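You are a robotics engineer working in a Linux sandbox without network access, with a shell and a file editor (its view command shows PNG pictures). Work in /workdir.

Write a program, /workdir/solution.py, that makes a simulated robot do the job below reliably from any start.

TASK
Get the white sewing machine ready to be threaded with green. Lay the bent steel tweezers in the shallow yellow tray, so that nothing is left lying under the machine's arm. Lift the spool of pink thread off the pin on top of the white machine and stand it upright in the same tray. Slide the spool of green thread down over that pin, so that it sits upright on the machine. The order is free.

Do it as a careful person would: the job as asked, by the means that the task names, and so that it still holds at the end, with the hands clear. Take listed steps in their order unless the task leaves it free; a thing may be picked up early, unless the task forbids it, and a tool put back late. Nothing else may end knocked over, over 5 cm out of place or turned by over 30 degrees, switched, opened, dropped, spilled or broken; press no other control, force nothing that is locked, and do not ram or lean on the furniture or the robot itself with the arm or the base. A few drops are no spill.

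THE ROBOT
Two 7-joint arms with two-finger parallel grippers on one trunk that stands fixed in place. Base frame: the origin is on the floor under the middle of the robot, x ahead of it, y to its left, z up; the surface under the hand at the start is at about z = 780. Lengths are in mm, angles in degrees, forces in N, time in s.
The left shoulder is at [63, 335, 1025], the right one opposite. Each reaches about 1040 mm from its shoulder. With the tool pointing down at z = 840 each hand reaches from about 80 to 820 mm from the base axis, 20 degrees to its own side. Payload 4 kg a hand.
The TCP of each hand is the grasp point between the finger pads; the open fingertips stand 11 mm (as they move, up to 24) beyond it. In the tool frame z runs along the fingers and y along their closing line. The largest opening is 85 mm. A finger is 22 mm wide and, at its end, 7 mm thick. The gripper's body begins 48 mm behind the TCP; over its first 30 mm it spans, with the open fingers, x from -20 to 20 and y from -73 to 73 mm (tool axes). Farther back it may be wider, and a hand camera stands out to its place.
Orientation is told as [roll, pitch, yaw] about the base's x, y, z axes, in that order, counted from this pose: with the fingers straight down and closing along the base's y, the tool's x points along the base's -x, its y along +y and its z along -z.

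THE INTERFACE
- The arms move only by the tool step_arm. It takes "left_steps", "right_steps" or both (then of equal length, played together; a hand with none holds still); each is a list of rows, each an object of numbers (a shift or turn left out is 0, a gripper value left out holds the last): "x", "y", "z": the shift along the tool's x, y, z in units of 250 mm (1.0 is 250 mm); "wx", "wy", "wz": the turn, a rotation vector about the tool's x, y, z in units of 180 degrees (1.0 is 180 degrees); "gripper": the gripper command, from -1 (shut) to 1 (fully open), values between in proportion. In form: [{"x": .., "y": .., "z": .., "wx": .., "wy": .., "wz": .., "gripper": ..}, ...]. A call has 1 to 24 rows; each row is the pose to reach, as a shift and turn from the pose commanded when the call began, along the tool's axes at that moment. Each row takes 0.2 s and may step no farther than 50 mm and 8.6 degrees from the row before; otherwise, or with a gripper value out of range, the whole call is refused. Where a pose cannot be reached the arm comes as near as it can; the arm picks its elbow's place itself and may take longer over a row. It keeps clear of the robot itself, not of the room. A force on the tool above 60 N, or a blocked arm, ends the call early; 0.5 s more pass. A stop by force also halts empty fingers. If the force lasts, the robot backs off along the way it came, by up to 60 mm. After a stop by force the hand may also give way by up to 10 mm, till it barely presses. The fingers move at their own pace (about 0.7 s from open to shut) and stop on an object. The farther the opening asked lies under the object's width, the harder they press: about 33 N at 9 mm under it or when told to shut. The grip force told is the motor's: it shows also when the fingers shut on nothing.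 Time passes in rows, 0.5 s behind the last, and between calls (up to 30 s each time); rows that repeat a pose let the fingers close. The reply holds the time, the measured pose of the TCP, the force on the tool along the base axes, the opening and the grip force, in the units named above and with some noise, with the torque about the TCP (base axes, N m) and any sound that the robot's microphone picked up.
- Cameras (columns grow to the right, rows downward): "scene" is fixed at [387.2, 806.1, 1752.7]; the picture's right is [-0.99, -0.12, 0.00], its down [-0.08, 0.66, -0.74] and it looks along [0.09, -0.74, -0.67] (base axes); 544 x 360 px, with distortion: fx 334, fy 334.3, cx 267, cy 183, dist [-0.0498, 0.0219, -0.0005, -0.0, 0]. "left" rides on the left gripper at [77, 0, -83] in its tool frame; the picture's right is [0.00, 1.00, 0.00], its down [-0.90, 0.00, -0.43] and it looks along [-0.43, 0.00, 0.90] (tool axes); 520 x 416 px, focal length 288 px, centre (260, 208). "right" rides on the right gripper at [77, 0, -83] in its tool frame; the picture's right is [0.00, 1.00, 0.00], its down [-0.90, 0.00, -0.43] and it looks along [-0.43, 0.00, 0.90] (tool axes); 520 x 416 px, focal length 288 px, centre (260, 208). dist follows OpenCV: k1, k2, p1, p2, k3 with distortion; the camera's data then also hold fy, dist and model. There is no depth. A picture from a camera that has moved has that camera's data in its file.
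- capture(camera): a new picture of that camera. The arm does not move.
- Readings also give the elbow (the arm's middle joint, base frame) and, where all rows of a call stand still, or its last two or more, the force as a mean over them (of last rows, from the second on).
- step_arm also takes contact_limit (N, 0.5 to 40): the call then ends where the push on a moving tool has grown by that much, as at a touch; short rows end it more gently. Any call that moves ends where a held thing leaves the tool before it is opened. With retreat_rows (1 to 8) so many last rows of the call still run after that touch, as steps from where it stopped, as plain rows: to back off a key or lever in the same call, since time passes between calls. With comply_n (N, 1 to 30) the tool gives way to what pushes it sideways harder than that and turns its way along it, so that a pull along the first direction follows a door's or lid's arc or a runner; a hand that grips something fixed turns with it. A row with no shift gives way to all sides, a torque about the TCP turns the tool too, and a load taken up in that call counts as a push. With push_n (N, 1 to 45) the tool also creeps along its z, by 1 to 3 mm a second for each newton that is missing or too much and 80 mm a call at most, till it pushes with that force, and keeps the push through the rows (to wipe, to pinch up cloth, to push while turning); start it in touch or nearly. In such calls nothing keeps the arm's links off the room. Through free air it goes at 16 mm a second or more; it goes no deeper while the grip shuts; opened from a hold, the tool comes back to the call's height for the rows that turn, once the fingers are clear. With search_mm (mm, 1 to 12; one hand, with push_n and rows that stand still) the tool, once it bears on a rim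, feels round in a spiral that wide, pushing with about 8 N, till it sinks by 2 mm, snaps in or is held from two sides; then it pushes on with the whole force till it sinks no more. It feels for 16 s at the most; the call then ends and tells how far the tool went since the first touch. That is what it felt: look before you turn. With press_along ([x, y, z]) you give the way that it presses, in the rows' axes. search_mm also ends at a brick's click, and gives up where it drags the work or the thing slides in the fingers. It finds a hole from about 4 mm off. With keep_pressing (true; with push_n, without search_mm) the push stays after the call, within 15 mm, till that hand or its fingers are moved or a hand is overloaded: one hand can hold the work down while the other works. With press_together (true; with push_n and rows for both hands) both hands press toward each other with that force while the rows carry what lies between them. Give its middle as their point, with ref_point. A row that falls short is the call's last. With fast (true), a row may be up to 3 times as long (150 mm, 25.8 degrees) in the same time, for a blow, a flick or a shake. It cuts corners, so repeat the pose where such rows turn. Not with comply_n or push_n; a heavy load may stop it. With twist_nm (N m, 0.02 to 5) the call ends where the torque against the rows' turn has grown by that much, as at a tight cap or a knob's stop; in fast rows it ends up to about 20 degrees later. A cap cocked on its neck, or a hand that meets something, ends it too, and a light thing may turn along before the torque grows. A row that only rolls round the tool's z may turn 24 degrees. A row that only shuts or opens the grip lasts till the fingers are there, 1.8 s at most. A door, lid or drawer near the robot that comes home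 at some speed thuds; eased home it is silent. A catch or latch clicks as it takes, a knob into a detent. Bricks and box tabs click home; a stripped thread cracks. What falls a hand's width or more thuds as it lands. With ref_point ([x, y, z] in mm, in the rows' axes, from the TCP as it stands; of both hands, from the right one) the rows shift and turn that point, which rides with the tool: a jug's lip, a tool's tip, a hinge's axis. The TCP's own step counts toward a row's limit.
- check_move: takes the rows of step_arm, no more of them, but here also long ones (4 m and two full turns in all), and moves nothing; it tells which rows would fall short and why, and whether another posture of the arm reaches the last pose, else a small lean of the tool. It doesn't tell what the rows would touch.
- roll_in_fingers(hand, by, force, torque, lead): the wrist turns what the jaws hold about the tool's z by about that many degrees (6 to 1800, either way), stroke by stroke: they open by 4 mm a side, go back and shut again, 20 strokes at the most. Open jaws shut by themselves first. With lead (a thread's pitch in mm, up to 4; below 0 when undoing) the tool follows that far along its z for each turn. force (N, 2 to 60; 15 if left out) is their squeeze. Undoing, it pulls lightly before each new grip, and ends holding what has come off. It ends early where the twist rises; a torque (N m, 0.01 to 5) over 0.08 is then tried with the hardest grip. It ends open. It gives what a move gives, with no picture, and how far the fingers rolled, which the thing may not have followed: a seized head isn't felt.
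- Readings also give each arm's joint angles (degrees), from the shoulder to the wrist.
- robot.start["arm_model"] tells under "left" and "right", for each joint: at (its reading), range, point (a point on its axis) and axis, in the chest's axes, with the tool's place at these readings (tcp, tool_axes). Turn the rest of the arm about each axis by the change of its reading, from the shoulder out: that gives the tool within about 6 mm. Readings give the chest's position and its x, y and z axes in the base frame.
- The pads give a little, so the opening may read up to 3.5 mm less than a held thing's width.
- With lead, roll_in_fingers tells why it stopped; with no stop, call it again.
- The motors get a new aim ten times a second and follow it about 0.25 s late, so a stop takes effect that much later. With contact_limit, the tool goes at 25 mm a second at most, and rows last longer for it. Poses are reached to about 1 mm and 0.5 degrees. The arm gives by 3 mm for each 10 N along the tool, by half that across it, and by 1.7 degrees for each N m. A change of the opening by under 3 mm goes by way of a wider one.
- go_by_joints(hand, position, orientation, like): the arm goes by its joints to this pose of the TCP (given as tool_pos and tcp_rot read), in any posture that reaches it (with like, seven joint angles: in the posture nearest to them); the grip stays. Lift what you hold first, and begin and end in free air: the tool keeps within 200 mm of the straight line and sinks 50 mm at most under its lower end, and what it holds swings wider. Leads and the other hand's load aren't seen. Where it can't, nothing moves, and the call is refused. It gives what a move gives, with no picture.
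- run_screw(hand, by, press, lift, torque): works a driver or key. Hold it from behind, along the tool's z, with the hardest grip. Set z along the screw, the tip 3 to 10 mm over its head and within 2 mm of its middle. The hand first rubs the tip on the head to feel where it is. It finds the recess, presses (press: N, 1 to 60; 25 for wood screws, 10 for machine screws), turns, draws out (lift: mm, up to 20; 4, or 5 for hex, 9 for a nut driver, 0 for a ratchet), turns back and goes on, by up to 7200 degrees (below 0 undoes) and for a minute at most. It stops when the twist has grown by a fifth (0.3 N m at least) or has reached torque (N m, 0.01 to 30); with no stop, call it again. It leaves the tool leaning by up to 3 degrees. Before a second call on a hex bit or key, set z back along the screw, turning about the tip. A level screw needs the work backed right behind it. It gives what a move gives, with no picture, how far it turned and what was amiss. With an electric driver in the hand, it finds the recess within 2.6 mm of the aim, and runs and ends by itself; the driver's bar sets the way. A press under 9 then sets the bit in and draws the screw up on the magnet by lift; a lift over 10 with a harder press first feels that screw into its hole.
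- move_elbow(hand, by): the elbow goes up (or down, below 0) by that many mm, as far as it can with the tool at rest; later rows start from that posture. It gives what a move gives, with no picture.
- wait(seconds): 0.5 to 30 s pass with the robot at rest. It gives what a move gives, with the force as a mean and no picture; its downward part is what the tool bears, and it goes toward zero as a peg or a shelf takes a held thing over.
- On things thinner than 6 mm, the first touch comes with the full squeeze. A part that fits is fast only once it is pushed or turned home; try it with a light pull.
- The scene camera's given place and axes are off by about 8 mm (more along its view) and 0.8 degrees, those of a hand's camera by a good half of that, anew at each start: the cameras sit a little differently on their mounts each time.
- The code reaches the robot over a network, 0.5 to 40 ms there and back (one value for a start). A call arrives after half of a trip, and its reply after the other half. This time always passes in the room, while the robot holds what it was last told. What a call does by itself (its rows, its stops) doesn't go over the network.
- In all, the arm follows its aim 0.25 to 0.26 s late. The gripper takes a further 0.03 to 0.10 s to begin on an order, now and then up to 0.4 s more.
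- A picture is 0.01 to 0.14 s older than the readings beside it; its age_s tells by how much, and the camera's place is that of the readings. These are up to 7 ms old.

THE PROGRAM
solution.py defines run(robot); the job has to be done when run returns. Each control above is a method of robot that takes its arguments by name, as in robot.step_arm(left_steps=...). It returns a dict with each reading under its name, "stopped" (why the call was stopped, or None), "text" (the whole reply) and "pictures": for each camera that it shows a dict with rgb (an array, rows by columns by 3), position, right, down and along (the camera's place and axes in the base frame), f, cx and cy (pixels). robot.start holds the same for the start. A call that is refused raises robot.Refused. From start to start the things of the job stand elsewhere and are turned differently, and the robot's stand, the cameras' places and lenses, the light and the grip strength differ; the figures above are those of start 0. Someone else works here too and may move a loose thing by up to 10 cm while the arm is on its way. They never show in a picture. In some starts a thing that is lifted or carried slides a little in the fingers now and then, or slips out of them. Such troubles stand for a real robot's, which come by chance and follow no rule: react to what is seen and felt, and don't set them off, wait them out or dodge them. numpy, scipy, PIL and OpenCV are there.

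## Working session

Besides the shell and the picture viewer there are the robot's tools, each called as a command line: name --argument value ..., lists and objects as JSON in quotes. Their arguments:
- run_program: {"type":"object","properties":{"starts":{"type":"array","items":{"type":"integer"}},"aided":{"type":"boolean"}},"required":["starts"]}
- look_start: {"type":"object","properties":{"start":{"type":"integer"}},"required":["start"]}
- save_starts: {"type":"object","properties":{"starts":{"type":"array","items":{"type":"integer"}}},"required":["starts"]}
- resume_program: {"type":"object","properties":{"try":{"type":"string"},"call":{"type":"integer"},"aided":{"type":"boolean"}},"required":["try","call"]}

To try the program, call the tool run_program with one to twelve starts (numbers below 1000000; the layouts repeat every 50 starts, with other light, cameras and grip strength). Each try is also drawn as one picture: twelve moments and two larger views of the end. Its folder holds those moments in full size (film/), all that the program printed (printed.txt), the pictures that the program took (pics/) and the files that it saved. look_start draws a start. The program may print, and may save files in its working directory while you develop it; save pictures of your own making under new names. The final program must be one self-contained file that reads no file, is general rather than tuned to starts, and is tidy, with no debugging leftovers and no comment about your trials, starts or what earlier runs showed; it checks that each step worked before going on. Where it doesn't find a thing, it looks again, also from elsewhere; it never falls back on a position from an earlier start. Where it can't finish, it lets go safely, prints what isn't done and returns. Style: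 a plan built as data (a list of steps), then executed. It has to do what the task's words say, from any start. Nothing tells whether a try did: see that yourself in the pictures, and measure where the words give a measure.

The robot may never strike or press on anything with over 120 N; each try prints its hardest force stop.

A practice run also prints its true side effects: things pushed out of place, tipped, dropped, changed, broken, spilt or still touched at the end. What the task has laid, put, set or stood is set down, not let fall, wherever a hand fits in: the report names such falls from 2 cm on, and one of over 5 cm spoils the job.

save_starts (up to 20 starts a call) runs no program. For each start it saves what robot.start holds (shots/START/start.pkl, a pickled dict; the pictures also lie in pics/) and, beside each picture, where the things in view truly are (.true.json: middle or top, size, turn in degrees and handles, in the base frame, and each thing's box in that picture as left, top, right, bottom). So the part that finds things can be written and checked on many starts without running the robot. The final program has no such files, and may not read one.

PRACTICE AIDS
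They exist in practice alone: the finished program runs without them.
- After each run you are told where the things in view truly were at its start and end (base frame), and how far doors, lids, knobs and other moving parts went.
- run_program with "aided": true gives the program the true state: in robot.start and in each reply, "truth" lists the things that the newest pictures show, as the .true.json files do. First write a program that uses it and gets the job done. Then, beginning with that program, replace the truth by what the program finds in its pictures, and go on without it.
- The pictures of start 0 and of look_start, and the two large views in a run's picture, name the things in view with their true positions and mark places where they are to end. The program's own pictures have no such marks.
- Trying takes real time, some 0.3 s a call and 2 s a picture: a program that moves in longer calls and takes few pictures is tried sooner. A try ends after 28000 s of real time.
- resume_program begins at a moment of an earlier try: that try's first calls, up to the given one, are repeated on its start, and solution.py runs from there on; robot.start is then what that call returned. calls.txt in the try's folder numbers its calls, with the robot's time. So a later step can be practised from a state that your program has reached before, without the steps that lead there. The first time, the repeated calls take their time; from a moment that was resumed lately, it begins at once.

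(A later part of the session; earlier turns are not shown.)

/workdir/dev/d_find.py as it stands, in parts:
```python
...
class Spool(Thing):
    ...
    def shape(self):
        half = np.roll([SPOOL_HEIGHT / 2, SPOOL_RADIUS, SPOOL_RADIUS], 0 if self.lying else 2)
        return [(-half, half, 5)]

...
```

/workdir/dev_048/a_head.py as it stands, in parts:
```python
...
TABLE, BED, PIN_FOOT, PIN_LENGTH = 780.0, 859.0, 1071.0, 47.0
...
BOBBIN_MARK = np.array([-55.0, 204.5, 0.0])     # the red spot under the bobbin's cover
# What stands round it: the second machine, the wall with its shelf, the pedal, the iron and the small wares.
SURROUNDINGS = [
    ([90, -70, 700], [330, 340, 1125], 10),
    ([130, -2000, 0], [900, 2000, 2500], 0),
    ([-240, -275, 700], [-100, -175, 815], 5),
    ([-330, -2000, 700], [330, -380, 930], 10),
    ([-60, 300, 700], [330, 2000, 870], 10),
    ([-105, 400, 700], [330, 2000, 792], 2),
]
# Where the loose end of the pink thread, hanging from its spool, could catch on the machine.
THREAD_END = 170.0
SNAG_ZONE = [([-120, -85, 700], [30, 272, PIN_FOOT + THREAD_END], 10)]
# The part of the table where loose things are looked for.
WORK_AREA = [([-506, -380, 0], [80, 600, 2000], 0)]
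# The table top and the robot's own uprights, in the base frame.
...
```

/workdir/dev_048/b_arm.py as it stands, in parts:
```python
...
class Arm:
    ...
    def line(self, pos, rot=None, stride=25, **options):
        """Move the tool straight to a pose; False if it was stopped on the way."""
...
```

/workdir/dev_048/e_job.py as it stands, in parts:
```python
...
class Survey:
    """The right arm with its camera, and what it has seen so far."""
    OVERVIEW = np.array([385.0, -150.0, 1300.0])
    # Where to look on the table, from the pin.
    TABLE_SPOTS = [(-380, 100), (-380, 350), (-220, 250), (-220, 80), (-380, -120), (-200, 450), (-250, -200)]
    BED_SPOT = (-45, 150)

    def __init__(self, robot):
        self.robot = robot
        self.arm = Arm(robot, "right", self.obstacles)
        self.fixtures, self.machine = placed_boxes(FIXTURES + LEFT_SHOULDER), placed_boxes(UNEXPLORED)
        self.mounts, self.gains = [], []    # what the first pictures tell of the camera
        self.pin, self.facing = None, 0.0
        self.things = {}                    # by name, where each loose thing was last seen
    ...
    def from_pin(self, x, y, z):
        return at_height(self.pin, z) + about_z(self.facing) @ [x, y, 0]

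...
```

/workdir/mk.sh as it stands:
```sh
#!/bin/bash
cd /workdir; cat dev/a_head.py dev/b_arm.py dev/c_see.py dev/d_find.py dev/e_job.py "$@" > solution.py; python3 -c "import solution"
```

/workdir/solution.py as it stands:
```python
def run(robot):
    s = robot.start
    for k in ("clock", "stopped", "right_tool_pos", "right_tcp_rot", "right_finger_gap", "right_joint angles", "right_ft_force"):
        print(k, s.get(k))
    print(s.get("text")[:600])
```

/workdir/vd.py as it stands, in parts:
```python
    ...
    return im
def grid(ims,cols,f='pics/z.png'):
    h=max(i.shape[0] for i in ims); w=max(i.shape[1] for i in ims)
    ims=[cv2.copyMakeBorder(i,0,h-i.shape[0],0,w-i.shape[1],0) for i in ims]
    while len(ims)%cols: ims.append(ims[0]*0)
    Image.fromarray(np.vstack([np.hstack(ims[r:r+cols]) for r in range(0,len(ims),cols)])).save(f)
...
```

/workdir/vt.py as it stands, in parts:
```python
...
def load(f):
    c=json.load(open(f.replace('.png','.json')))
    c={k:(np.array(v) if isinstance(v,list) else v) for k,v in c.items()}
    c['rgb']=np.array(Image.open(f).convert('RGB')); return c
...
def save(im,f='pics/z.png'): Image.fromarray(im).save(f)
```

resume_program --try "048_start259" --call 64

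```text
start 259: the program ran to its end; ended at 198 s after 0 calls; force stops 0; side effects: spool pink is still touched; picture: runs/051_start259/film.png
truly, at the start (base frame, mm): bent tweezers middle [668.0, -25.0, 865.0], turned 62.0 degrees; empty parts tray top [370.0, 230.0, 782.0], turned -90.0 degrees; thread spool middle [702.0, -155.0, 1093.0], turned 96.0 degrees; thread spool middle [203.0, 87.0, 801.0], turned -93.0 degrees; front machine stitch dial middle [596.0, -158.0, 1010.0], turned to 0.0 degrees (shut 0.0, open 180.0); front machine handwheel middle [666.0, -227.0, 1000.0], turned to -0.0 degrees (shut 0.0, open 360.0); front machine stitch length dial middle [596.0, -158.0, 944.0], turned to 40.0 degrees (shut 0.0, open 120.0); sewing pedal middle [521.0, -380.0, 810.0], turned to -0.0 degrees (shut 0.0, open 10.0); front machine bobbin winder middle [656.0, -128.0, 1076.0], slid to 0.0 (shut 0.0, open 10.0); front machine reverse lever middle [595.0, -158.0, 890.0], slid to -0.0 (shut 0.0, open 13.0); foot control middle [530.0, -380.0, 791.0], turned -90.0 degrees; front machine power switch middle [646.0, -223.0, 834.0], turned to -0.0 degrees (shut 0.0, open 24.0); front machine tension dial middle [658.0, -12.0, 1073.0], turned to 80.0 degrees (shut 0.0, open 200.0); sewing machine middle [657.0, -52.0, 949.0], turned -90.0 degrees
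truly, at the end (base frame, mm): bent tweezers middle [374.0, 230.0, 787.0], turned 57.0 degrees; empty parts tray top [370.0, 231.0, 782.0], turned -90.0 degrees; thread spool middle [354.0, 276.0, 855.0], turned 171.0 degrees; thread spool middle [203.0, 87.0, 801.0], turned -93.0 degrees; front machine spool pin top [702.0, -155.0, 1071.0], turned -90.0 degrees; empty parts tray middle [370.0, 231.0, 789.0], turned -90.0 degrees; tweezers leg middle [363.0, 221.0, 787.0], turned to -0.0 degrees (shut 0.0, open 3.0); calico swatch middle [524.0, 317.0, 780.0]; denim swatch middle [523.0, 456.0, 781.0]; lint brush middle [630.0, 321.0, 784.0], turned -78.0 degrees; cotton swatch middle [533.0, 597.0, 780.0]; empty bobbin middle [720.0, 335.0, 786.0], turned -90.0 degrees; empty bobbin middle [720.0, 380.0, 786.0], turned -90.0 degrees; broken plastic bobbin middle [725.0, 410.0, 786.0], turned -60.0 degrees; duster middle [675.0, 513.0, 781.0]
truly, parts that move: front machine stitch dial turns from 0 (shut) to 180 (open) degrees: 0 at the start, 0 to 0 on the way, 0 at the end; front machine handwheel turns from 0 (shut) to 360 (open) degrees: -0 at the start, -0 to -0 on the way, -0 at the end; front machine stitch length dial turns from 0 (shut) to 120 (open) degrees: 40 at the start, 40 to 40 on the way, 40 at the end; sewing pedal turns from 0 (shut) to 10 (open) degrees: -0 at the start, -0 to -0 on the way, -0 at the end; front machine bobbin winder slides from 0 (shut) to 10 (open) mm: 0 at the start, 0 to 0 on the way, 0 at the end; front machine reverse lever slides from 0 (shut) to 13 (open) mm: -0 at the start, -0 to -0 on the way, -0 at the end; front machine power switch turns from 0 (shut) to 24 (open) degrees: -0 at the start, -0 to -0 on the way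, -0 at the end; front machine tension dial turns from 0 (shut) to 200 (open) degrees: 80 at the start, 80 to 80 on the way, 80 at the end
clock 198.5
stopped None
right_tool_pos [353.7, 273.9, 865.5]
right_tcp_rot [-8.3, 46.8, -122.1]
right_finger_gap 26.6
right_joint angles [33.0, 51.4, -45.0, 105.4, -48.7, -26.1, 66.3]
right_ft_force [0.2, -0.3, -0.2]
clock: 198.5
left_tool_pos: [300.0, 620.3, 1249.9]
left_tcp_rot: [-0.1, 30.3, 170.0]
left_ft_force: [-0.1, -0.8, 0.6]
left_wrist_torque: [0.01, 0.02, -0.04]
left_finger_gap: 85.0
left_gripper_force: 0.0
left_joint angles: [33.8, -18.2, 82.1, 75.3, -7.9, 91.5, 59.2]
left_elbow: [-39.3, 408.1, 1426.1]
right_tool_pos: [353.7, 273.9, 865.5]
right_tcp_rot: [-8.3, 46.8, -122.1]
right_ft_force: [0.2, -0.3, -0.2]
right_wrist_torque: [0.02, 0.04, 0.05]
right_finger_gap: 26.6
right_gripper_force: 40.2
right_joint angles: [33.0, 51.4, -45.0, 105.4, -48.7, -26.1, 66.3]
right_elbow: [335.3, -159.2, 1290.9]
```

resume_program --try "048_start259" --call 65

```text
start 259: the program ran to its end; ended at 201 s after 0 calls; force stops 0; side effects: spool pink is still touched; picture: runs/052_start259/film.png
truly, at the start (base frame, mm): bent tweezers middle [668.0, -25.0, 865.0], turned 62.0 degrees; empty parts tray top [370.0, 230.0, 782.0], turned -90.0 degrees; thread spool middle [702.0, -155.0, 1093.0], turned 96.0 degrees; thread spool middle [203.0, 87.0, 801.0], turned -93.0 degrees; front machine stitch dial middle [596.0, -158.0, 1010.0], turned to 0.0 degrees (shut 0.0, open 180.0); front machine handwheel middle [666.0, -227.0, 1000.0], turned to -0.0 degrees (shut 0.0, open 360.0); front machine stitch length dial middle [596.0, -158.0, 944.0], turned to 40.0 degrees (shut 0.0, open 120.0); sewing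 pedal middle [521.0, -380.0, 810.0], turned to -0.0 degrees (shut 0.0, open 10.0); front machine bobbin winder middle [656.0, -128.0, 1076.0], slid to 0.0 (shut 0.0, open 10.0); front machine reverse lever middle [595.0, -158.0, 890.0], slid to -0.0 (shut 0.0, open 13.0); foot control middle [530.0, -380.0, 791.0], turned -90.0 degrees; front machine power switch middle [646.0, -223.0, 834.0], turned to -0.0 degrees (shut 0.0, open 24.0); front machine tension dial middle [658.0, -12.0, 1073.0], turned to 80.0 degrees (shut 0.0, open 200.0); sewing machine middle [657.0, -52.0, 949.0], turned -90.0 degrees
truly, at the end (base frame, mm): bent tweezers middle [374.0, 230.0, 787.0], turned 57.0 degrees; empty parts tray top [370.0, 231.0, 782.0], turned -90.0 degrees; thread spool middle [283.0, 167.0, 901.0], turned -147.0 degrees; thread spool middle [203.0, 87.0, 801.0], turned -93.0 degrees; front machine spool pin top [702.0, -155.0, 1071.0], turned -90.0 degrees; tweezers leg middle [363.0, 221.0, 787.0], turned to -0.0 degrees (shut 0.0, open 3.0); empty parts tray middle [370.0, 231.0, 789.0], turned -90.0 degrees; calico swatch middle [524.0, 317.0, 780.0]; bobbin middle [647.0, 50.0, 853.0], turned -90.0 degrees; denim swatch middle [523.0, 456.0, 781.0]; lint brush middle [630.0, 321.0, 784.0], turned -78.0 degrees; front machine presser foot middle [693.0, 49.0, 895.0], slid to -0.0 (shut 0.0, open 9.0); front machine tension dial middle [658.0, -12.0, 1073.0], turned to 80.5 degrees (shut 0.0, open 200.0); sewing machine middle [657.0, -52.0, 949.0], turned -90.0 degrees
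truly, parts that move: front machine stitch dial turns from 0 (shut) to 180 (open) degrees: 0 at the start, 0 to 0 on the way, 0 at the end; front machine handwheel turns from 0 (shut) to 360 (open) degrees: -0 at the start, -0 to -0 on the way, -0 at the end; front machine stitch length dial turns from 0 (shut) to 120 (open) degrees: 40 at the start, 40 to 40 on the way, 40 at the end; sewing pedal turns from 0 (shut) to 10 (open) degrees: -0 at the start, -0 to -0 on the way, -0 at the end; front machine bobbin winder slides from 0 (shut) to 10 (open) mm: 0 at the start, 0 to 0 on the way, 0 at the end; front machine reverse lever slides from 0 (shut) to 13 (open) mm: -0 at the start, -0 to -0 on the way, -0 at the end; front machine power switch turns from 0 (shut) to 24 (open) degrees: -0 at the start, -0 to -0 on the way, -0 at the end; front machine tension dial turns from 0 (shut) to 200 (open) degrees: 80 at the start, 80 to 80.5 on the way, 80.5 at the end
clock 201.2
stopped None
right_tool_pos [283.7, 163.7, 911.6]
right_tcp_rot [-1.2, 55.1, -74.9]
right_finger_gap 26.6
right_joint angles [0.2, 56.6, -64.5, 116.0, -15.3, 4.6, 83.6]
right_ft_force [-0.1, -0.4, -0.3]
clock: 201.2
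left_tool_pos: [299.9, 620.3, 1249.9]
left_tcp_rot: [-0.1, 30.3, 170.0]
left_ft_force: [-0.1, -0.8, 0.6]
left_wrist_torque: [0.01, 0.02, -0.04]
left_finger_gap: 85.0
left_gripper_force: 0.0
left_joint angles: [33.8, -18.2, 82.1, 75.3, -7.9, 91.5, 59.2]
left_elbow: [-39.3, 408.1, 1426.1]
right_tool_pos: [283.7, 163.7, 911.6]
right_tcp_rot: [-1.2, 55.1, -74.9]
right_ft_force: [-0.1, -0.4, -0.3]
right_wrist_torque: [0.03, 0.02, 0.03]
right_finger_gap: 26.6
right_gripper_force: 40.2
right_joint angles: [0.2, 56.6, -64.5, 116.0, -15.3, 4.6, 83.6]
right_elbow: [406.3, -339.2, 1260.9]
ch
```

```bash
cd /workdir && cp final_048.py solution.py; ls runs/049_start259 runs/049_start259/film runs/049_start259/pics runs/052_start259/film; grep -l "tension dial" runs/*/printed.txt 2>/dev/null | wc -l
```

```text
runs/049_start259:
calls.txt
film
film.png
printed.txt
solution.py

runs/049_start259/film:
00_0s.png
01_16s.png
02_42s.png
03_59s.png
04_72s.png
05_98s.png
06_105s.png
07_122s.png
08_137s.png
09_156s.png
10_175s.png
11_192s.png

runs/052_start259/film:
00_184s.png
01_184s.png
02_184s.png
03_196s.png
04_196s.png
05_196s.png
06_196s.png
07_196s.png
08_196s.png
09_201s.png
10_201s.png
11_201s.png
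0ls: cannot access 'runs/049_start259/pics': No such file or directory
```

View /workdir/runs/049_start259/film.png

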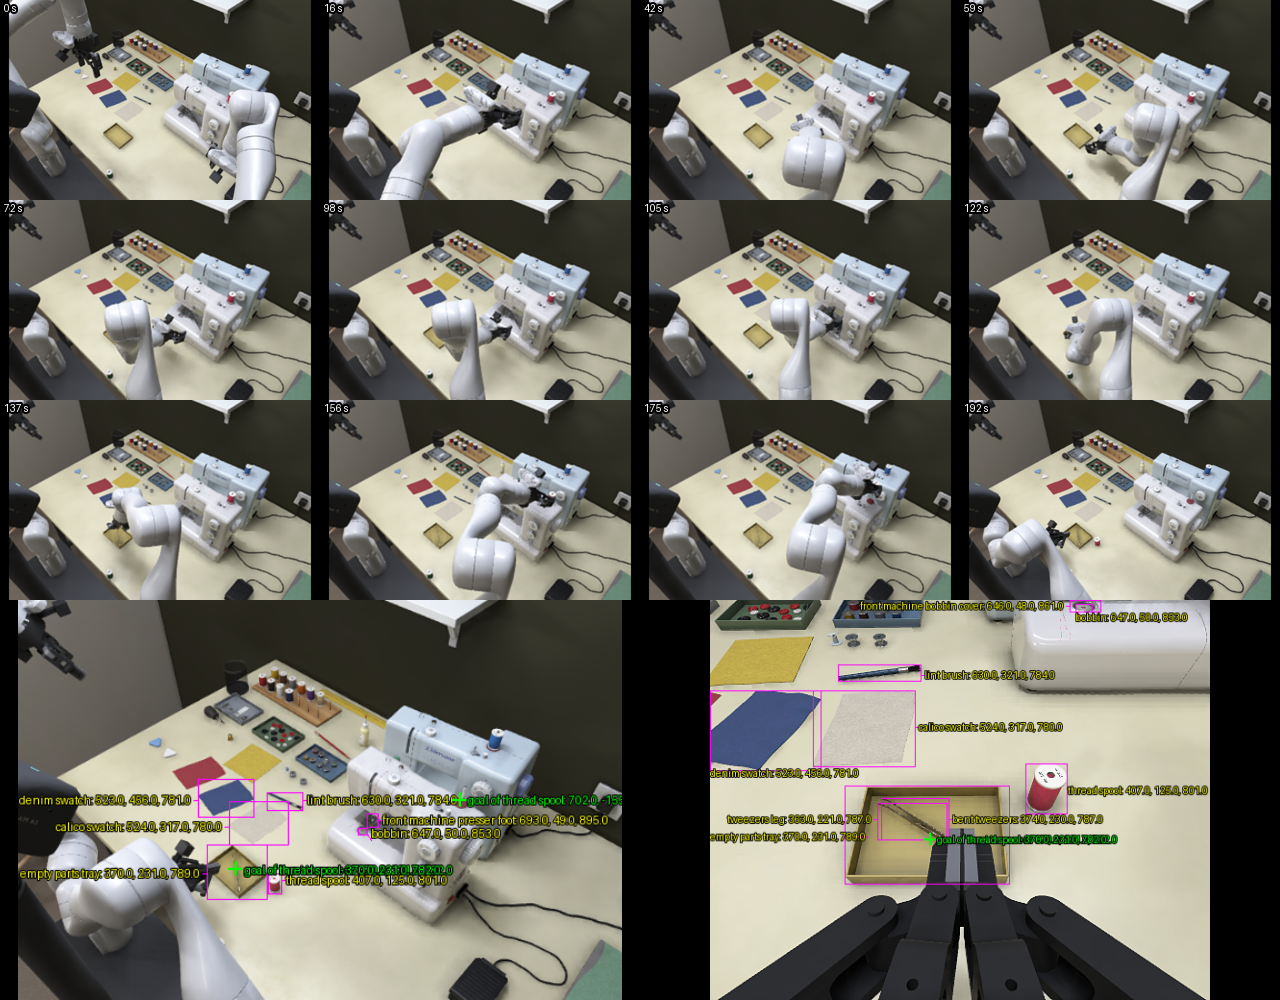

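```bash
cd /workdir && cat dev/x_log.py; grep -h -c "" /dev/null; grep -l "lost the" runs/*/printed.txt | tr '\n' ' '; ls shots | tr '\n' ' '
```

```text
# ---- dev logging
import pickle,time,os,traceback
np.set_printoptions(precision=1,suppress=True,linewidth=200)
LOG=[]; NOTE=[]
def note(*a):
    NOTE.append(' '.join(str(x) for x in a)); open('trace.txt','a').write(NOTE[-1]+'\n')
def _wrap(cls,name,show=lambda r:''):
    f=getattr(cls,name)
    def g(self,*a,**k):
        t=time.process_time(); arm=self if isinstance(self,Arm) else self.arm
        args=[x if isinstance(x,(str,int)) else np.round(x) for x in a if isinstance(x,(str,int,float,np.ndarray)) and np.ndim(x)<2][:4]
        try: r=f(self,*a,**k)
        except Failure as e: note('%6.1f'%arm.reply['clock'],name,*args,'FAIL',e); raise
        note('%6.1f'%arm.reply['clock'],name,*args,'->',show(r),'cpu %.1f'%(time.process_time()-t)); return r
    setattr(cls,name,g)
def _pose(p): return '%s yaw %d dip %d'%(np.round(p[0]),yaw_of(np.cross(UP,p[1][:,1])),np.degrees(np.arctan2(-p[1][2,2],p[1][2,0])))
_wrap(Arm,'travel',lambda r:r and 'cost %.0f '%r[0]+_pose(r[1][0]))
_wrap(Job,'approach',lambda r:_pose(r[1][-1])); _wrap(Job,'lower',lambda r:'%.1f'%r); _wrap(Job,'seated',str); _wrap(Job,'release')
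_wrap(Survey,'locate',lambda r:'%s %s'%r)
_step=Arm.step
def step(self,rows,**k):
    r=_step(self,rows,**k)
    if not r or 'push_n' in k: note('   stop',str(self.reply['stopped'])[:90],self.reading('tool_pos'),self.reading('ft_force'),'gap',self.gap)
    return r
Arm.step=step
_shut=Job.shut_on
def shut_on(self,*a): _shut(self,*a); note('   shut',a[0],'gap',self.arm.gap,self.hold.middle,np.round(self.hold.axis*100))
Job.shut_on=shut_on
class Tap:
    def __init__(s,robot): s.r=robot; s.last=None; s.n=0
    def __getattr__(s,k):
        v=getattr(s.r,k)
        if k in('step_arm','go_by_joints','wait','capture'):
            def g(**a):
                try: r=v(**a)
                except s.r.Refused as e: note('   REFUSED',k,np.round(a.get('position',0)),np.round(a.get('like',0)),str(e)[:200]); raise
                s.n+=1
                if k=='go_by_joints': open('joints.txt','a').write('%d %.1f %s %s\n'%(s.n,r['clock'],np.round(a['like']),np.round(r[a['hand']+'_joint angles'])))
                if k=='capture': s.last=r
                if k=='go_by_joints' and r['stopped']: note('   STOP joints',r['stopped'])
                return r
            return g
        return v
TRUE={'tray':'empty parts tray','tweezers':'bent tweezers','pink spool':'thread spool','green spool':'thread spool'}
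def _err(job,name,th):
    T=[o for o in job.robot.last.get('truth',[]) if o['name']==TRUE[name]]
    if not T: return '%s%s/%d'%(name[:2],np.round(th.middle),th.yaw)+('' if name not in SPOOLS or th.upright else 'LY' if th.lying else 'INV')
    o=min(T,key=lambda o:np.linalg.norm(th.middle-(o.get('centre') or o['top']))); d=th.middle-(o.get('centre') or o['top'])
    a='%d/%d'%(np.degrees(np.arccos(np.clip(th.axis[2],-1,1))),o['tilt'])+(' y%d'%th.yaw if th.lying else '') if name in SPOOLS else '%d'%wrapped(th.yaw-o['yaw'],180)
    return '%s err%s %s'%(name[:2],np.round(d),a)
_picture=Survey.picture
def picture(self):
    v=_picture(self); r=self.robot.last
    LOG.append(dict(tag='%d'%len(LOG),pic=r['pictures']['right'],truth=r.get('truth',[]),pose=self.arm.measured(),gap=self.arm.gap,mount=np.median(self.mounts or [np.zeros(4)],axis=0),gains=np.median(self.gains or [np.ones(3)],axis=0),pin=self.pin,facing=self.facing,held=self.held,things={k:tuple(t) for k,t in self.things.items()}))
    note('   pic',len(LOG)-1,'call',self.robot.n,'gap %.1f'%v.gap,'hold %s %s'%(self.hold.middle,_err(self,self.held,self.hold.moved(*self.arm.measured()))) if self.held else '')
    return v
Survey.picture=picture
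CL=[0]; _ft=find_tweezers
def find_tweezers(*a):
    r=_ft(*a); CL[0]=r[0]; return r
_look=Survey.look
def look(self,near=None):
    t=time.process_time(); s=_look(self,near); LOG[-1]['near']=near
    note('   saw',' | '.join(_err(self,n,self.things[n]) for n in sorted(s)),'' if near is None else 'clarity %.2f'%CL[0],'cpu %.1f'%(time.process_time()-t)); return s
Survey.look=look
_run=run
def run(robot):
    try: _run(Tap(robot))
    except Exception: traceback.print_exc(); note(traceback.format_exc())
    pickle.dump(LOG,open('log.pkl','wb'))
0
runs/022_start13/printed.txt runs/022_start8/printed.txt runs/023_start26/printed.txt runs/023_start9/printed.txt runs/024_start5/printed.txt runs/027_start14/printed.txt runs/027_start19/printed.txt runs/031_start12/printed.txt runs/031_start22/printed.txt runs/031_start28/printed.txt runs/036_start113/printed.txt runs/044_start114/printed.txt runs/045_start114/printed.txt runs/047_start201/printed.txt runs/048_start259/printed.txt runs/048_start275/printed.txt 0 1 10 100 101 102 103 104 105 106 107 108 109 11 110 111 112 113 114 115 116 117 118 119 12 120 121 122 123 124 125 126 127 128 129 13 14 15 150 151 152 153 154 155 156 157 158 159 16 160 161 162 163 164 165 166 167 168 169 17 18 19 2 20 21 22 23 24 25 26 27 28 29 3 4 5 50 51 52 53 54 55 56 57 58 59 6 60 61 62 63 64 65 66 67 68 69 7 70 71 72 73 74 75 76 77 78 79 8 9 
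```

```bash
cd /workdir && python3 - <<'E'
import json,glob,collections,numpy as np
f=sorted(glob.glob('shots/*/pics/*.true.json'))
print(len(f)); d=json.load(open(f[0])); print(type(d), (d if isinstance(d,list) else list(d.items()))[:2])
E
```

```text
330
<class 'dict'> [('time_s', 0.0), ('things', [{'name': 'bent tweezers', 'centre': [818.0, 25.0, 865.0], 'size': [128.0, 4.0, 9.0], 'yaw': 62.0, 'tilt': 2, 'foot_top_z': [859.0, 870.0], 'box': [176, 322, 222, 339]}, {'name': 'empty parts tray', 'top': [520.0, 280.0, 782.0], 'size': [122.0, 82.0], 'yaw': -90.0}, {'name': 'thread spool', 'centre': [852.0, -105.0, 1093.0], 'size': [28.0, 28.0, 43.0], 'yaw': 96.0, 'tilt': 0, 'foot_top_z': [1071.0, 1114.0]}, {'name': 'thread spool', 'centre': [352.0, 61.0, 801.0], 'size': [28.0, 28.0, 43.0], 'yaw': 13.0, 'tilt': 0, 'foot_top_z': [780.0, 823.0], 'box': [191, 115, 211, 134]}, {'name': 'front machine spool pin', 'top': [852.0, -105.0, 1071.0], 'size': [30.0, 30.0], 'yaw': -90.0}])]
```

```bash
cd /workdir && cat > clutter.py <<'E'
import pickle,glob,collections,numpy as np,sys
import solution
rel=collections.defaultdict(list)
for f in sorted(glob.glob('runs/047_*/log.pkl')+glob.glob('runs/046_*/log.pkl')):
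    L=pickle.load(open(f,'rb')); pin=None
    for e in L:
        for o in e['truth']:
            if o['name']=='front machine spool pin': pin=np.array(o['top'])
    seen={}
    for e in L:
        for o in e['truth']:
            c=np.array(o.get('centre') or o.get('top')); r=c-[pin[0],pin[1],0]
            if o['name'] in('thread spool',) and r[1]<600 and r[0]<100: continue
            seen[(o['name'],)+tuple(np.round(r[:2]/10))]=(o['name'],np.round(r),o.get('size'),o.get('yaw'),o.get('foot_top_z'))
    for k,v in seen.items(): rel[k].append(v)
for k,v in sorted(rel.items(),key=lambda kv:kv[0][2]):
    if len(v)>=3 and not k[0].startswith(('front','bent','tweezers','empty parts')): print(len(v),*v[0])
E
python3 clutter.py | cut -c1-130
```

```text
3 iron [-197. -530.  862.] [280.0, 115.0, 151.0] -90.0 [786.0, 937.0]
11 foot control cord [ -28. -244.  786.] None None None
14 sewing pedal [-181. -225.  810.] None None None
15 foot control [-172. -225.  791.] [76.0, 124.0, 22.0] -90.0 [780.0, 802.0]
12 rear machine handwheel [215. -57. 998.] None None None
16 rear machine stitch dial [ 121.    6. 1008.] None None None
16 rear machine stitch length dial [119.  30. 930.] None None None
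16 thread spool [ 206.   42. 1093.] [28.0, 28.0, 43.0] 65.0 [1071.0, 1114.0]
16 rear machine bobbin winder [ 158.   64. 1073.] None None None
7 thread from the spool [ -17.   85. 1098.] None None None
16 thread from the spool [ -14.   89. 1071.] None None None
9 thread from the spool [ -18.   86. 1102.] None None None
16 sewing machine [-45. 103. 949.] [355.0, 150.0, 338.0] -90.0 [780.0, 1118.0]
16 rear machine tension dial [ 148.  180. 1073.] None None None
16 bobbin [-55. 205. 853.] [20.0, 20.0, 12.0] -90.0 [847.0, 859.0]
4 rear machine take-up lever [ 132.  221. 1045.] None None None
16 needle thread [-59. 228. 867.] None None None
16 bobbin thread [-61. 231. 858.] None None None
16 calico swatch [-178.  472.  780.] None None None
16 lint brush [-72. 476. 784.] [118.0, 10.0, 8.0] -78.0 [780.0, 788.0]
6 empty bobbin [ 18. 490. 786.] [20.0, 20.0, 12.0] -90.0 [780.0, 792.0]
3 empty bobbin [ 18. 535. 786.] [20.0, 20.0, 12.0] -90.0 [780.0, 792.0]
16 denim swatch [-179.  611.  781.] None None None
```

```bash
cd /workdir && for r in 022_start13 022_start8 023_start26 023_start9 024_start5 027_start14 027_start19 031_start12 031_start22 031_start28 036_start113 047_start201; do echo "== $r"; grep -E -A14 "lost the" runs/$r/trace.txt 2>/dev/null | grep -E "lost the|locate" | head -4 | cut -c1-150; grep -m1 -E "find_machine|locate pink" runs/$r/trace.txt | cut -c1-120; done
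```

```text
== 022_start13
 125.6 approach tray FAIL the fingers lost the tweezers
 134.1 locate tweezers -> [579.3 159.1 784. ] [0.3 1.  0. ] cpu 4.6
 364.1 approach FAIL the fingers lost the green spool
 371.2 locate green spool -> [840.7 -17.8 793.9] [0.9 0.3 0. ] cpu 2.2
 274.2 locate pink spool -> [1000.2 -154.4 1092.4] [0. 0. 1.] cpu 2.1
== 022_start8
 129.0 approach tray FAIL the fingers lost the tweezers
 136.2 locate tweezers -> [443.9  91.5 786. ] [0.8 0.6 0. ] cpu 4.3
 167.4 approach tray FAIL the fingers lost the tweezers
 174.3 locate tweezers -> [417.9 179.6 786. ] [-0.2  1.   0. ] cpu 3.7
 184.0 locate pink spool -> [ 753.2 -204.7 1092.4] [0. 0. 1.] cpu 1.5
== 023_start26
 179.8 locate pink spool -> [ 702.  -354.3 1092.4] [0. 0. 1.] cpu 2.6
== 023_start9
 233.2 approach FAIL the fingers lost the green spool
 238.3 locate green spool -> [561.4  80.3 793.7] [-0.3 -1.  -0. ] cpu 2.8
 244.9 locate green spool -> [561.1  80.8 793.8] [-0.3 -1.  -0. ] cpu 2.3
 125.5 locate pink spool -> [ 702.  -155.2 1092.4] [0. 0. 1.] cpu 1.4
== 024_start5
  82.5 approach tray FAIL the fingers lost the tweezers
 108.2 locate tweezers -> [453.4 130.5 784. ] [0.7 0.7 0. ] cpu 12.2
 192.8 locate pink spool -> [ 801.7 -155.9 1092.4] [0. 0. 1.] cpu 1.6
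== 027_start14
  86.2 approach tray FAIL the fingers lost the tweezers
  94.0 locate tweezers -> [566.6 109.3 784. ] [1.  0.3 0. ] cpu 4.3
 170.8 locate pink spool -> [ 852.1 -204.5 1092.4] [0. 0. 1.] cpu 1.5
== 027_start19
 155.7 approach tray FAIL the fingers lost the pink spool
 122.7 locate pink spool -> [ 802.  -155.2 1092.4] [0. 0. 1.] cpu 2.1
== 031_start12
 118.7 locate pink spool -> [ 852.9 -154.8 1092.5] [0. 0. 1.] cpu 1.8
== 031_start22
 316.1 approach FAIL the fingers lost the green spool
 321.2 locate green spool -> [310.7 183.2 793.9] [-0.2 -1.  -0. ] cpu 2.3
 400.4 approach FAIL the fingers lost the green spool
 419.5 locate green spool -> [ 309.2 -151.3  794. ] [1.  0.3 0. ] cpu 6.4
 221.5 locate pink spool -> [ 704.9 -255.  1092.4] [0. 0. 1.] cpu 2.1
== 031_start28
 211.5 approach tray FAIL the fingers lost the pink spool
 233.1 locate pink spool -> [607.  189.6 793.7] [-0.7 -0.8 -0. ] cpu 8.6
 366.2 approach FAIL the fingers lost the green spool
 172.2 locate pink spool -> [ 853.5 -205.8 1092.4] [0. 0. 1.] cpu 2.2
== 036_start113
 222.4 locate pink spool -> [1003.9 -154.6 1092.4] [0. 0. 1.] cpu 1.3
== 047_start201
 269.6 approach FAIL the fingers lost the green spool
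 294.5 locate green spool -> [532.  -90.4 793.7] [1. 0. 0.] cpu 11.2
 138.1 locate pink spool -> [ 803.3 -155.3 1092.4] [0. 0. 1.] cpu 1.9
```

```bash
cd /workdir && cat > bird.py <<'E'
import json,glob,numpy as np,cv2,sys
from PIL import Image
pin=np.array([702,-155.])
xs=np.arange(330,-560,-1.);ys=np.arange(900,-560,-1.)
X,Y=np.meshgrid(xs,ys,indexing='ij'); P=np.dstack([X+pin[0],Y+pin[1],np.full_like(X,780)])
def warp(f):
    d=json.load(open(f[:-4]+'.json')); im=np.array(Image.open(f).convert('RGB'))
    A=np.array([d['right'],d['down'],d['along']]).T; L=(P-d['position'])@A
    u=L[...,:2]/np.maximum(L[...,2:],1)
    if 'dist' in d:
        r2=(u**2).sum(-1,keepdims=True); u=u*(1+d['dist'][0]*r2+d['dist'][1]*r2**2)
    uv=u*d['f']+[d['cx'],d['cy']]
    o=cv2.remap(im,uv.astype(np.float32),None,cv2.INTER_LINEAR)
    for x in range(-500,301,100):
        r=int(330-x); cv2.line(o,(0,r),(o.shape[1],r),(255,0,0) if x==0 else (90,90,255),1); cv2.putText(o,str(x),(2,r-2),0,.5,(255,0,0))
    for y in range(-500,901,100):
        c=int(900-y); cv2.line(o,(c,0),(c,o.shape[0]),(255,0,0) if y==0 else (90,90,255),1); cv2.putText(o,str(y),(c+2,14),0,.5,(255,0,0))
    return o
Image.fromarray(np.vstack([warp(f) for f in sys.argv[1:]])).save('pics/z.png')
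E
python3 - <<'E'
import json,glob,numpy as np
for f in sorted(glob.glob('/workdir/runs/048_start259/pics/*_right.json'))[13:40]:
    d=json.load(open(f)); p=np.array(d['position']); a=np.array(d['along']); t=p+a*(780-p[2])/a[2]
    print(f[-14:-5],np.round(p-[702,-155,0]),np.round(t[:2]-[702,-155]))
E
python3 bird.py runs/048_start259/pics/000_scene.png
```

```text
090_right [-363.  202.  988.] [-397.  322.]
094_right [-377. -174. 1119.] [-381.   28.]
097_right [-314.   86. 1119.] [-370.  282.]
101_right [-289.  -14. 1118.] [-240.  186.]
104_right [-285. -183. 1119.] [-237.   14.]
108_right [-440. -386. 1119.] [-393. -190.]
112_right [-273.  187. 1118.] [-224.  387.]
118_right [-310. -464. 1119.] [-260. -266.]
126_right [-218.  145. 1029.] [-24. 147.]
132_right [-170.   -5. 1251.] [198.   4.]
139_right [-376.  198.  988.] [-400.  321.]
144_right [-400. -173. 1119.] [-386.   28.]
148_right [-337.   81. 1119.] [-376.  280.]
151_right [-244.  -21. 1119.] [-229.  183.]
154_right [-308. -176. 1119.] [-242.   16.]
157_right [-464. -380. 1119.] [-398. -187.]
163_right [-408.  270. 1120.] [-256.  404.]
167_right [-445. -381. 1119.] [-293. -247.]
173_right [-217.  168. 1029.] [-24. 145.]
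177_right [-169.   20. 1251.] [196. -26.]
182_right [-348.  206.  989.] [-394.  323.]
186_right [-226. -123. 1119.] [-347.   42.]
189_right [-292.   94. 1119.] [-366.  284.]
193_right [-266.  -18. 1119.] [-235.  184.]
196_right [-194. -189. 1119.] [-215.   13.]
199_right [-350. -393. 1119.] [-371. -191.]
204_right [-250.  183. 1119.] [-219.  385.]
```

View /workdir/pics/z.png

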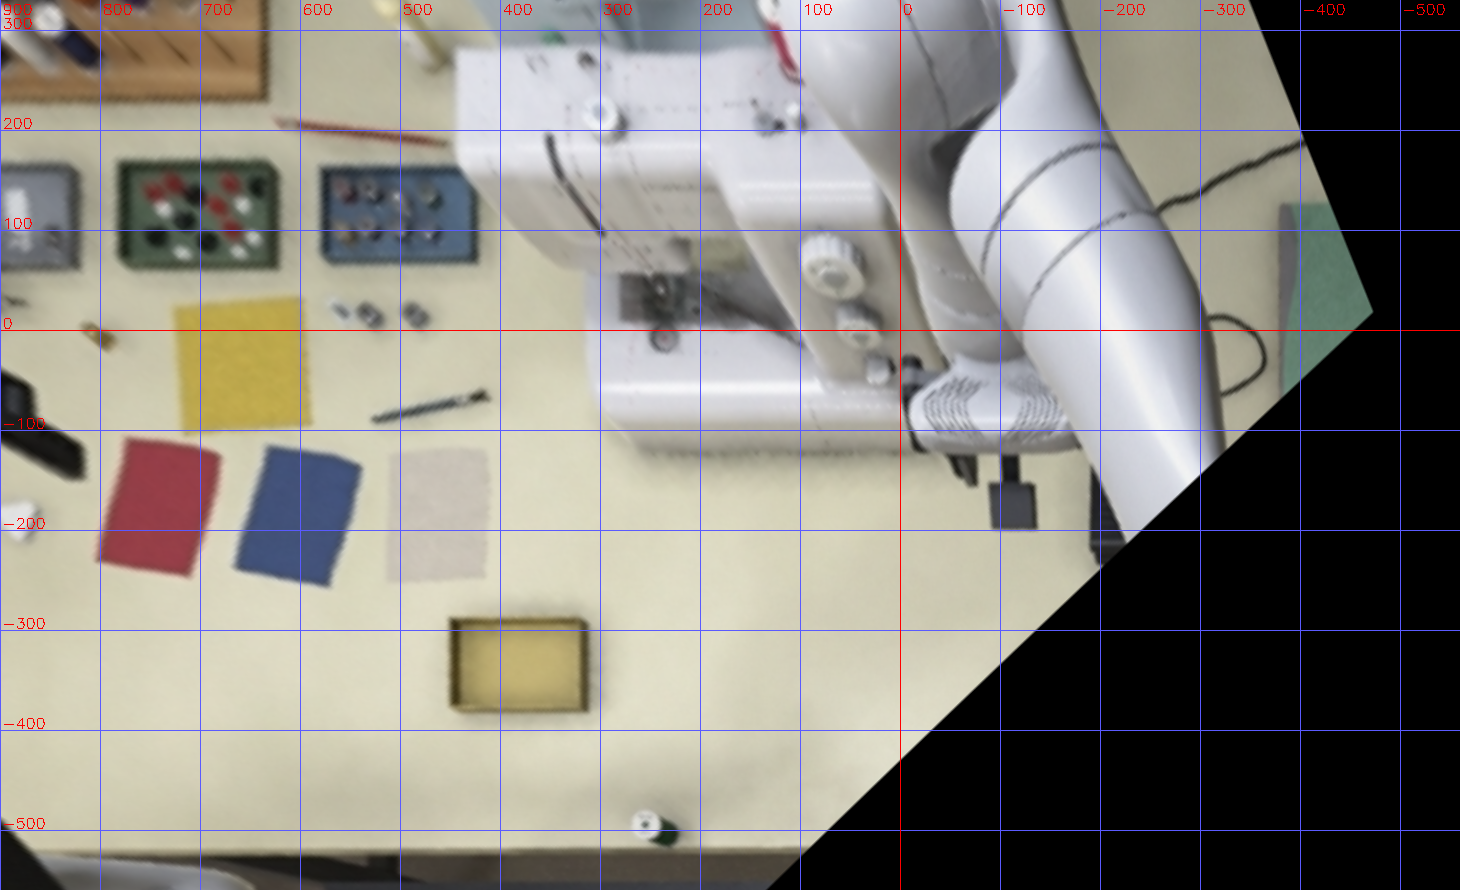

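```bash
cd /workdir && cat tm2.py; sed -n 1,200p tm.py; cat dev/x_stage2.py
```

```text
"""planner test: dropped things at random places. tm2.py name seed count"""
from tm import *
import tm,io,contextlib
name={'g':'green spool','p':'pink spool','t':'tweezers'}[sys.argv[1]]; rng=np.random.default_rng(int(sys.argv[2]))
for k in range(int(sys.argv[3])):
    n=int(rng.choice([3,9,13,26,10,17,22])); m=Mock(n,Kinematics); j=Job(m)
    with contextlib.redirect_stdout(io.StringIO()): j.park_left(); j.find_machine()
    T=j.things; tray=T['tray']; kind=rng.choice(os.environ.get('K','bedfront,table,bytray,intray,bed').split(','))
    if name!='tweezers': T['tweezers']=Tweezers(tray.middle+4*UP,heading(57))
    if name=='green spool': T['pink spool']=Spool(tray.middle+[-14,36,21.5],UP)
    for _ in range(1000):
        yaw=rng.uniform(0,360)
        if kind=='bedfront': yaw=rng.choice([90,270])+rng.normal()*20; p=j.from_pin(rng.uniform(-165,-130),rng.uniform(-60,270),TABLE)
        if kind=='table': p=j.from_pin(rng.uniform(-480,-140),rng.uniform(-150,450),TABLE)
        if kind=='bytray': p=at_height(tray.middle,TABLE)+rng.uniform(-90,90,3)*[1,1,0]
        if kind=='intray': p=tray.middle+rng.uniform(-1,1,3)*[30,45,0]
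        if kind=='bed': p=j.from_pin(rng.uniform(-100,-10),rng.uniform(70,250),BED)
        if kind=='top': p=j.from_pin(rng.uniform(-75,10),rng.uniform(-45,45),PIN_FOOT)
        t=Tweezers(p+4*UP,heading(yaw)) if name=='tweezers' else Spool(p+14*UP,heading(yaw))
        pts=t.points() if name=='tweezers' else np.vstack([t.along(-21,0,21)+np.cross(UP,t.axis)*s for s in(-13,0,13)])
        if clearance(j.machine+j.loose(name,'tweezers'),pts).min()>0 and (tray.inside(p)>0)==(kind=='intray'): break
    else: continue
    T[name]=t; j.fallen.add(name); b=io.StringIO(); t0=time.time()
    with contextlib.redirect_stdout(b): ok=carry_out(j,PLAN['tpg'.index(sys.argv[1])])[0]
    o=b.getvalue(); import re
    print('OK  ' if ok else 'FAIL',n,kind,np.round((p-j.pin)[:2]),int(yaw),'%ds'%(time.time()-t0),re.sub(r'Trying to [^:]*:|the |green spool|pink spool|there is |\n','',o)[:150],m.bad[:1] or '',flush=True)
"""planner test on the kinematics-only mock; things are taken from the truth"""
import sys,time,os,numpy as np
os.environ['OMP_NUM_THREADS']='1'
from mock import Mock
src=''.join(open('dev/'+f).read() for f in('a_head.py','b_arm.py','c_see.py','d_find.py','e_job.py')); exec(src)
np.set_printoptions(precision=1,suppress=True,linewidth=200)
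V=os.environ.get('V')
def picture(s): return None
def look(s,near=None): return {'tray','pink spool','green spool','tweezers'}
def find_machine(s):
    T=s.robot.start['truth']; pin=np.array([o['top'] for o in T if 'pin' in o['name']][0]); s.arm.travel([(0,[(s.OVERVIEW,aim(0,22))])]); s.set_machine(pin)
    assert s.face(s.from_pin(-95,85,1050),12,43,270)
    g=[o['centre'] for o in T if o['name']=='thread spool' and o['centre'][2]<900][0]
    s.things={'pink spool':Spool(pin+UP*21.5,UP),'green spool':Spool(np.array(g),UP),'tray':Tray(s.from_pin(-332,385,782),heading(90)),'tweezers':Tweezers(s.from_pin(-34,130,863),heading(62))}
    MOD(s)
def MOD(s): pass
def lower(s,pos,rot=None,force=2): s.arm.line(pos,rot); return 0
_shut=Job.shut_on
def shut_on(s,name,t,*w):
    h=t.relative_to(*s.arm.measured())
    if name in SPOOLS: h=h._replace(axis=unit(h.axis*([0,1,0] if abs(h.axis[1])>.8 else [1,0,1])))
    s.take(name,h); s.robot.gap['right']=1.5 if name=='tweezers' else 27.+15*abs(s.hold.axis[1]); s.arm.rest()
_app=Job.approach
def approach(s,plan,target=None):
    t=time.time(); r=_app(s,plan,target); R=r[1][-1][1]
    print(' %s y%d d%d c%d'%((target or '-')[:4],yaw_of(np.cross(UP,R[:,1])),np.degrees(np.arctan2(-R[2,2],R[2,0])),r[0])+(' %.0fs'%(time.time()-t) if V else ''),end=';'); return r
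_rel=Job.release
def release(s,gap):
    n=s.held; _rel(s,gap); t=s.things[n]
    s.things[n]=t._replace(middle=at_height(t.middle,786),axis=heading(t.yaw)) if n=='tweezers' else t._replace(axis=UP) if not t.lying else Spool(at_height(t.middle,794),heading(t.yaw))
Job.release=release
_draw=Job.draw_tweezers_out
def draw_tweezers_out(s):
    o=s.approach(s.tweezers_drags,'tweezers'); d=o[1][3][0]-o[1][2][0]; t=s.things['tweezers']; R=o[1][2][1]
    hook=o[1][2][0]+R@[-11,0,24]; a=(hook-t.middle)@t.axis; print(' DRAG',end='')
    if abs(a)<20: s.things['tweezers']=t._replace(middle=t.middle+d*.8)
    else:
        far=t.along(-np.sign(a)*35)[0]; ax=unit(t.along(a)[0]+d*.8-far); s.things['tweezers']=Tweezers(far+ax*35,ax)
Job.draw_tweezers_out=draw_tweezers_out
Survey.picture=picture; Survey.look=look; Survey.find_machine=find_machine; Job.lower=lower; Job.shut_on=shut_on; Job.approach=approach
if __name__=='__main__':
  for n in map(int,sys.argv[1:]):
    m=Mock(n,Kinematics); t=time.time(); print(n,end=''); run(m); print('   sim',round(m.t),'cpu',round(time.time()-t,1),len(m.bad),m.bad[:1],m.bad[-1:])


# ---- dev staging: leave the pink spool lying in the tray and the green one on the bed
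def stage_drop(job, name, spot, yaws, dip, roll):
    rng = np.random.default_rng(int(job.pin[0] * 7))
    opts = []
    for yaw in yaws:
        rot = aim(yaw, dip) @ about_z(roll)
        pos = spot - rot @ job.hold.middle
        poses = [(pos - rot[:, 2] * 130 + 30 * UP, rot), (pos, rot)]
        if job.room(poses, 46) > 2: opts.append((rng.uniform(0, 30), poses))
    o = job.arm.travel(opts)
    job.advance(o[1][1]); job.release(46); job.fallen.add(name); job.withdraw(o[1][0]); note("STAGED", name)
def stage_pink(job):
    job.staged_pink = True; rng = np.random.default_rng(int(job.pin[0] * 5))
    job.locate("pink spool"); job.pick_spool("pink spool")
    stage_drop(job, "pink spool", job.things["tray"].middle + [rng.uniform(-22, 22), rng.uniform(-35, 35), 42], range(0, 360, 20), 100, 0)
def stage_green(job):
    job.staged_green = True; rng = np.random.default_rng(int(job.pin[0] * 3))
    job.locate("green spool"); job.pick_spool("green spool")
    stage_drop(job, "green spool", job.from_pin(rng.uniform(-75, -60), rng.uniform(105, 150), BED + 36), range(-25, 26, 5), 22, rng.choice([-60, 60]))
PLAN.insert(1, Step("stage pink", [stage_pink], lambda job: hasattr(job, "staged_pink")))
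PLAN.insert(3, Step("stage green", [stage_green], lambda job: hasattr(job, "staged_green")))
```

```bash
cd /workdir && python3 - <<'E'
p='dev/a_head.py'; s=open(p).read()
s=s.replace("""# What stands round it: the second machine, the wall with its shelf, the pedal, the iron and the small wares.
SURROUNDINGS = [
    ([90, -70, 700], [330, 340, 1125], 10),
    ([130, -2000, 0], [900, 2000, 2500], 0),
    ([-240, -275, 700], [-100, -175, 815], 5),
    ([-330, -2000, 700], [330, -380, 930], 10),
    ([-60, 300, 700], [330, 2000, 870], 10),
    ([-105, 400, 700], [330, 2000, 792], 2),
]""","""SURROUNDINGS = [
    ([90, -70, 700], [330, 340, 1125], 10),         # second machine
    ([130, -2000, 0], [900, 2000, 2500], 0),        # wall, shelf and what stands before them
    ([-240, -275, 700], [-100, -175, 815], 5),      # pedal
    ([-330, -2000, 700], [330, -380, 930], 10),     # iron
    ([-98, 408, 700], [-52, 542, 792], 2),          # brush
    ([0, 472, 700], [330, 2000, 796], 2),           # bobbins
    ([58, 415, 700], [330, 2000, 815], 2),          # boxes
    ([-105, 760, 700], [330, 2000, 870], 10),       # small wares
]""")
s=s.replace("WORK_AREA = [([-506, -380, 0], [80, 600, 2000], 0)]","WORK_AREA = [([-506, -380, 0], [120, 600, 2000], 0)]")
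open(p,'w').write(s)
p='dev/e_job.py'; s=open(p).read()
s=s.replace("""    TABLE_SPOTS = [(-380, 100), (-380, 350), (-220, 250), (-220, 80), (-380, -120), (-200, 450), (-250, -200)]
""","""    TABLE_SPOTS = [(-380, 100), (-380, 350), (-220, 250), (-220, 80), (-380, -120), (-200, 450), (0, 360), (-250, -200)]
""")
open(p,'w').write(s)
p='tm2.py'; s=open(p).read()
s=s.replace("        if kind=='top'","        if kind=='left': p=j.from_pin(rng.uniform(-120,110),rng.uniform(280,520),TABLE)\n        if kind=='right': p=j.from_pin(rng.uniform(-120,90),rng.uniform(-300,-80),TABLE)\n        if kind=='top'")
open(p,'w').write(s)
E
./mk.sh; awk 'length>120' solution.py; (K=left timeout 550 python3 tm2.py p 1 14 > /tmp/l1.txt 2>&1 &) ; K=right timeout 550 python3 tm2.py p 2 10 > /tmp/l2.txt 2>&1; sleep 20; cut -c1-200 /tmp/l1.txt /tmp/l2.txt
```

```text
OK   26 left [-87. 508.] 342 37s  pink y72 d59 c186;  has to be laid down and taken anew. - y180 d70 c-23; pink y74 d119 c-15; tray y90 d29 c-26; 
OK   26 left [-23. 479.] 112 77s  pink y22 d65 c160;  has to be laid down and taken anew. - y180 d70 c-23; pink y-89 d119 c-30; tray y105 d29 c-25; 
OK   9 left [-114.  461.] 197 17s  pink y-162 d119 c-4; tray y105 d30 c-25; 
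FAIL 13 left [-44. 469.] 193 17s  no clear way to . no clear way to . no clear way to . no clear way to . no clear way to . 
OK   3 left [-89. 377.] 163 29s  pink y58 d45 c167;  has to be laid down and taken anew. - y180 d70 c-19; pink y-90 d119 c-30; tray y105 d29 c-25; 
FAIL 13 left [-60. 460.] 73 16s  no clear way to . no clear way to . no clear way to . no clear way to . no clear way to . 
OK   3 left [  4. 346.] 260 32s  pink y-9 d29 c153;  has to be laid down and taken anew. - y180 d70 c-19; pink y89 d119 c-30; tray y105 d29 c-25; 
FAIL 9 left [-14. 295.] 190 10s  no clear way to . no clear way to . no clear way to . no clear way to . no clear way to . 
OK   26 left [ 16. 342.] 306 45s  pink y-38 d65 c155;  has to be laid down and taken anew. - y-90 d64 c-20; pink y-90 d119 c-30; tray y105 d29 c-25; 
OK   10 left [ -3. 403.] 302 42s  pink y17 d65 c155;  has to be laid down and taken anew. - y0 d70 c-16; pink y-89 d119 c-30; tray y105 d29 c-25; 
OK   17 right [  51. -280.] 107 43s  pink y2 d45 c160;  has to be laid down and taken anew. - y0 d70 c-26; pink y90 d119 c-30; tray y59 d30 c-25; 
OK   9 right [  33. -259.] 216 34s  pink y-158 d119 c0; tray y90 d30 c-26; 
OK   22 right [  18. -176.] 98 47s  pink y8 d65 c136;  has to be laid down and taken anew. - y180 d70 c-26; pink y-75 d119 c-15; tray y90 d29 c-26; 
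OK   3 right [ -29. -153.] 54 28s  pink y54 d65 c141;  has to be laid down and taken anew. - y90 d64 c-15; pink y90 d119 c-30; tray y105 d29 c-25; 
OK   22 right [  83. -150.] 227 27s  pink y-132 d119 c-17; tray y105 d30 c-25; 
FAIL 13 right [  67. -129.] 183 15s  no clear way to . no clear way to . no clear way to . no clear way to . no clear way to . 
OK   22 right [ -21. -147.] 332 25s  pink y62 d65 c148;  has to be laid down and taken anew. - y180 d70 c-26; pink y90 d119 c-30; tray y105 d29 c-25; 
FAIL 13 right [  23. -113.] 318 13s  no clear way to . no clear way to . no clear way to . no clear way to . no clear way to . 
OK   10 right [ -12. -169.] 146 29s  pink y56 d65 c136;  has to be laid down and taken anew. - y180 d70 c-19; pink y-89 d119 c-30; tray y90 d30 c-24; 
OK   10 right [ -28. -104.] 310 46s  pink y40 d45 c169;  has to be laid down and taken anew. - y0 d70 c-16; pink y-90 d119 c-30; tray y90 d29 c-24; 
```

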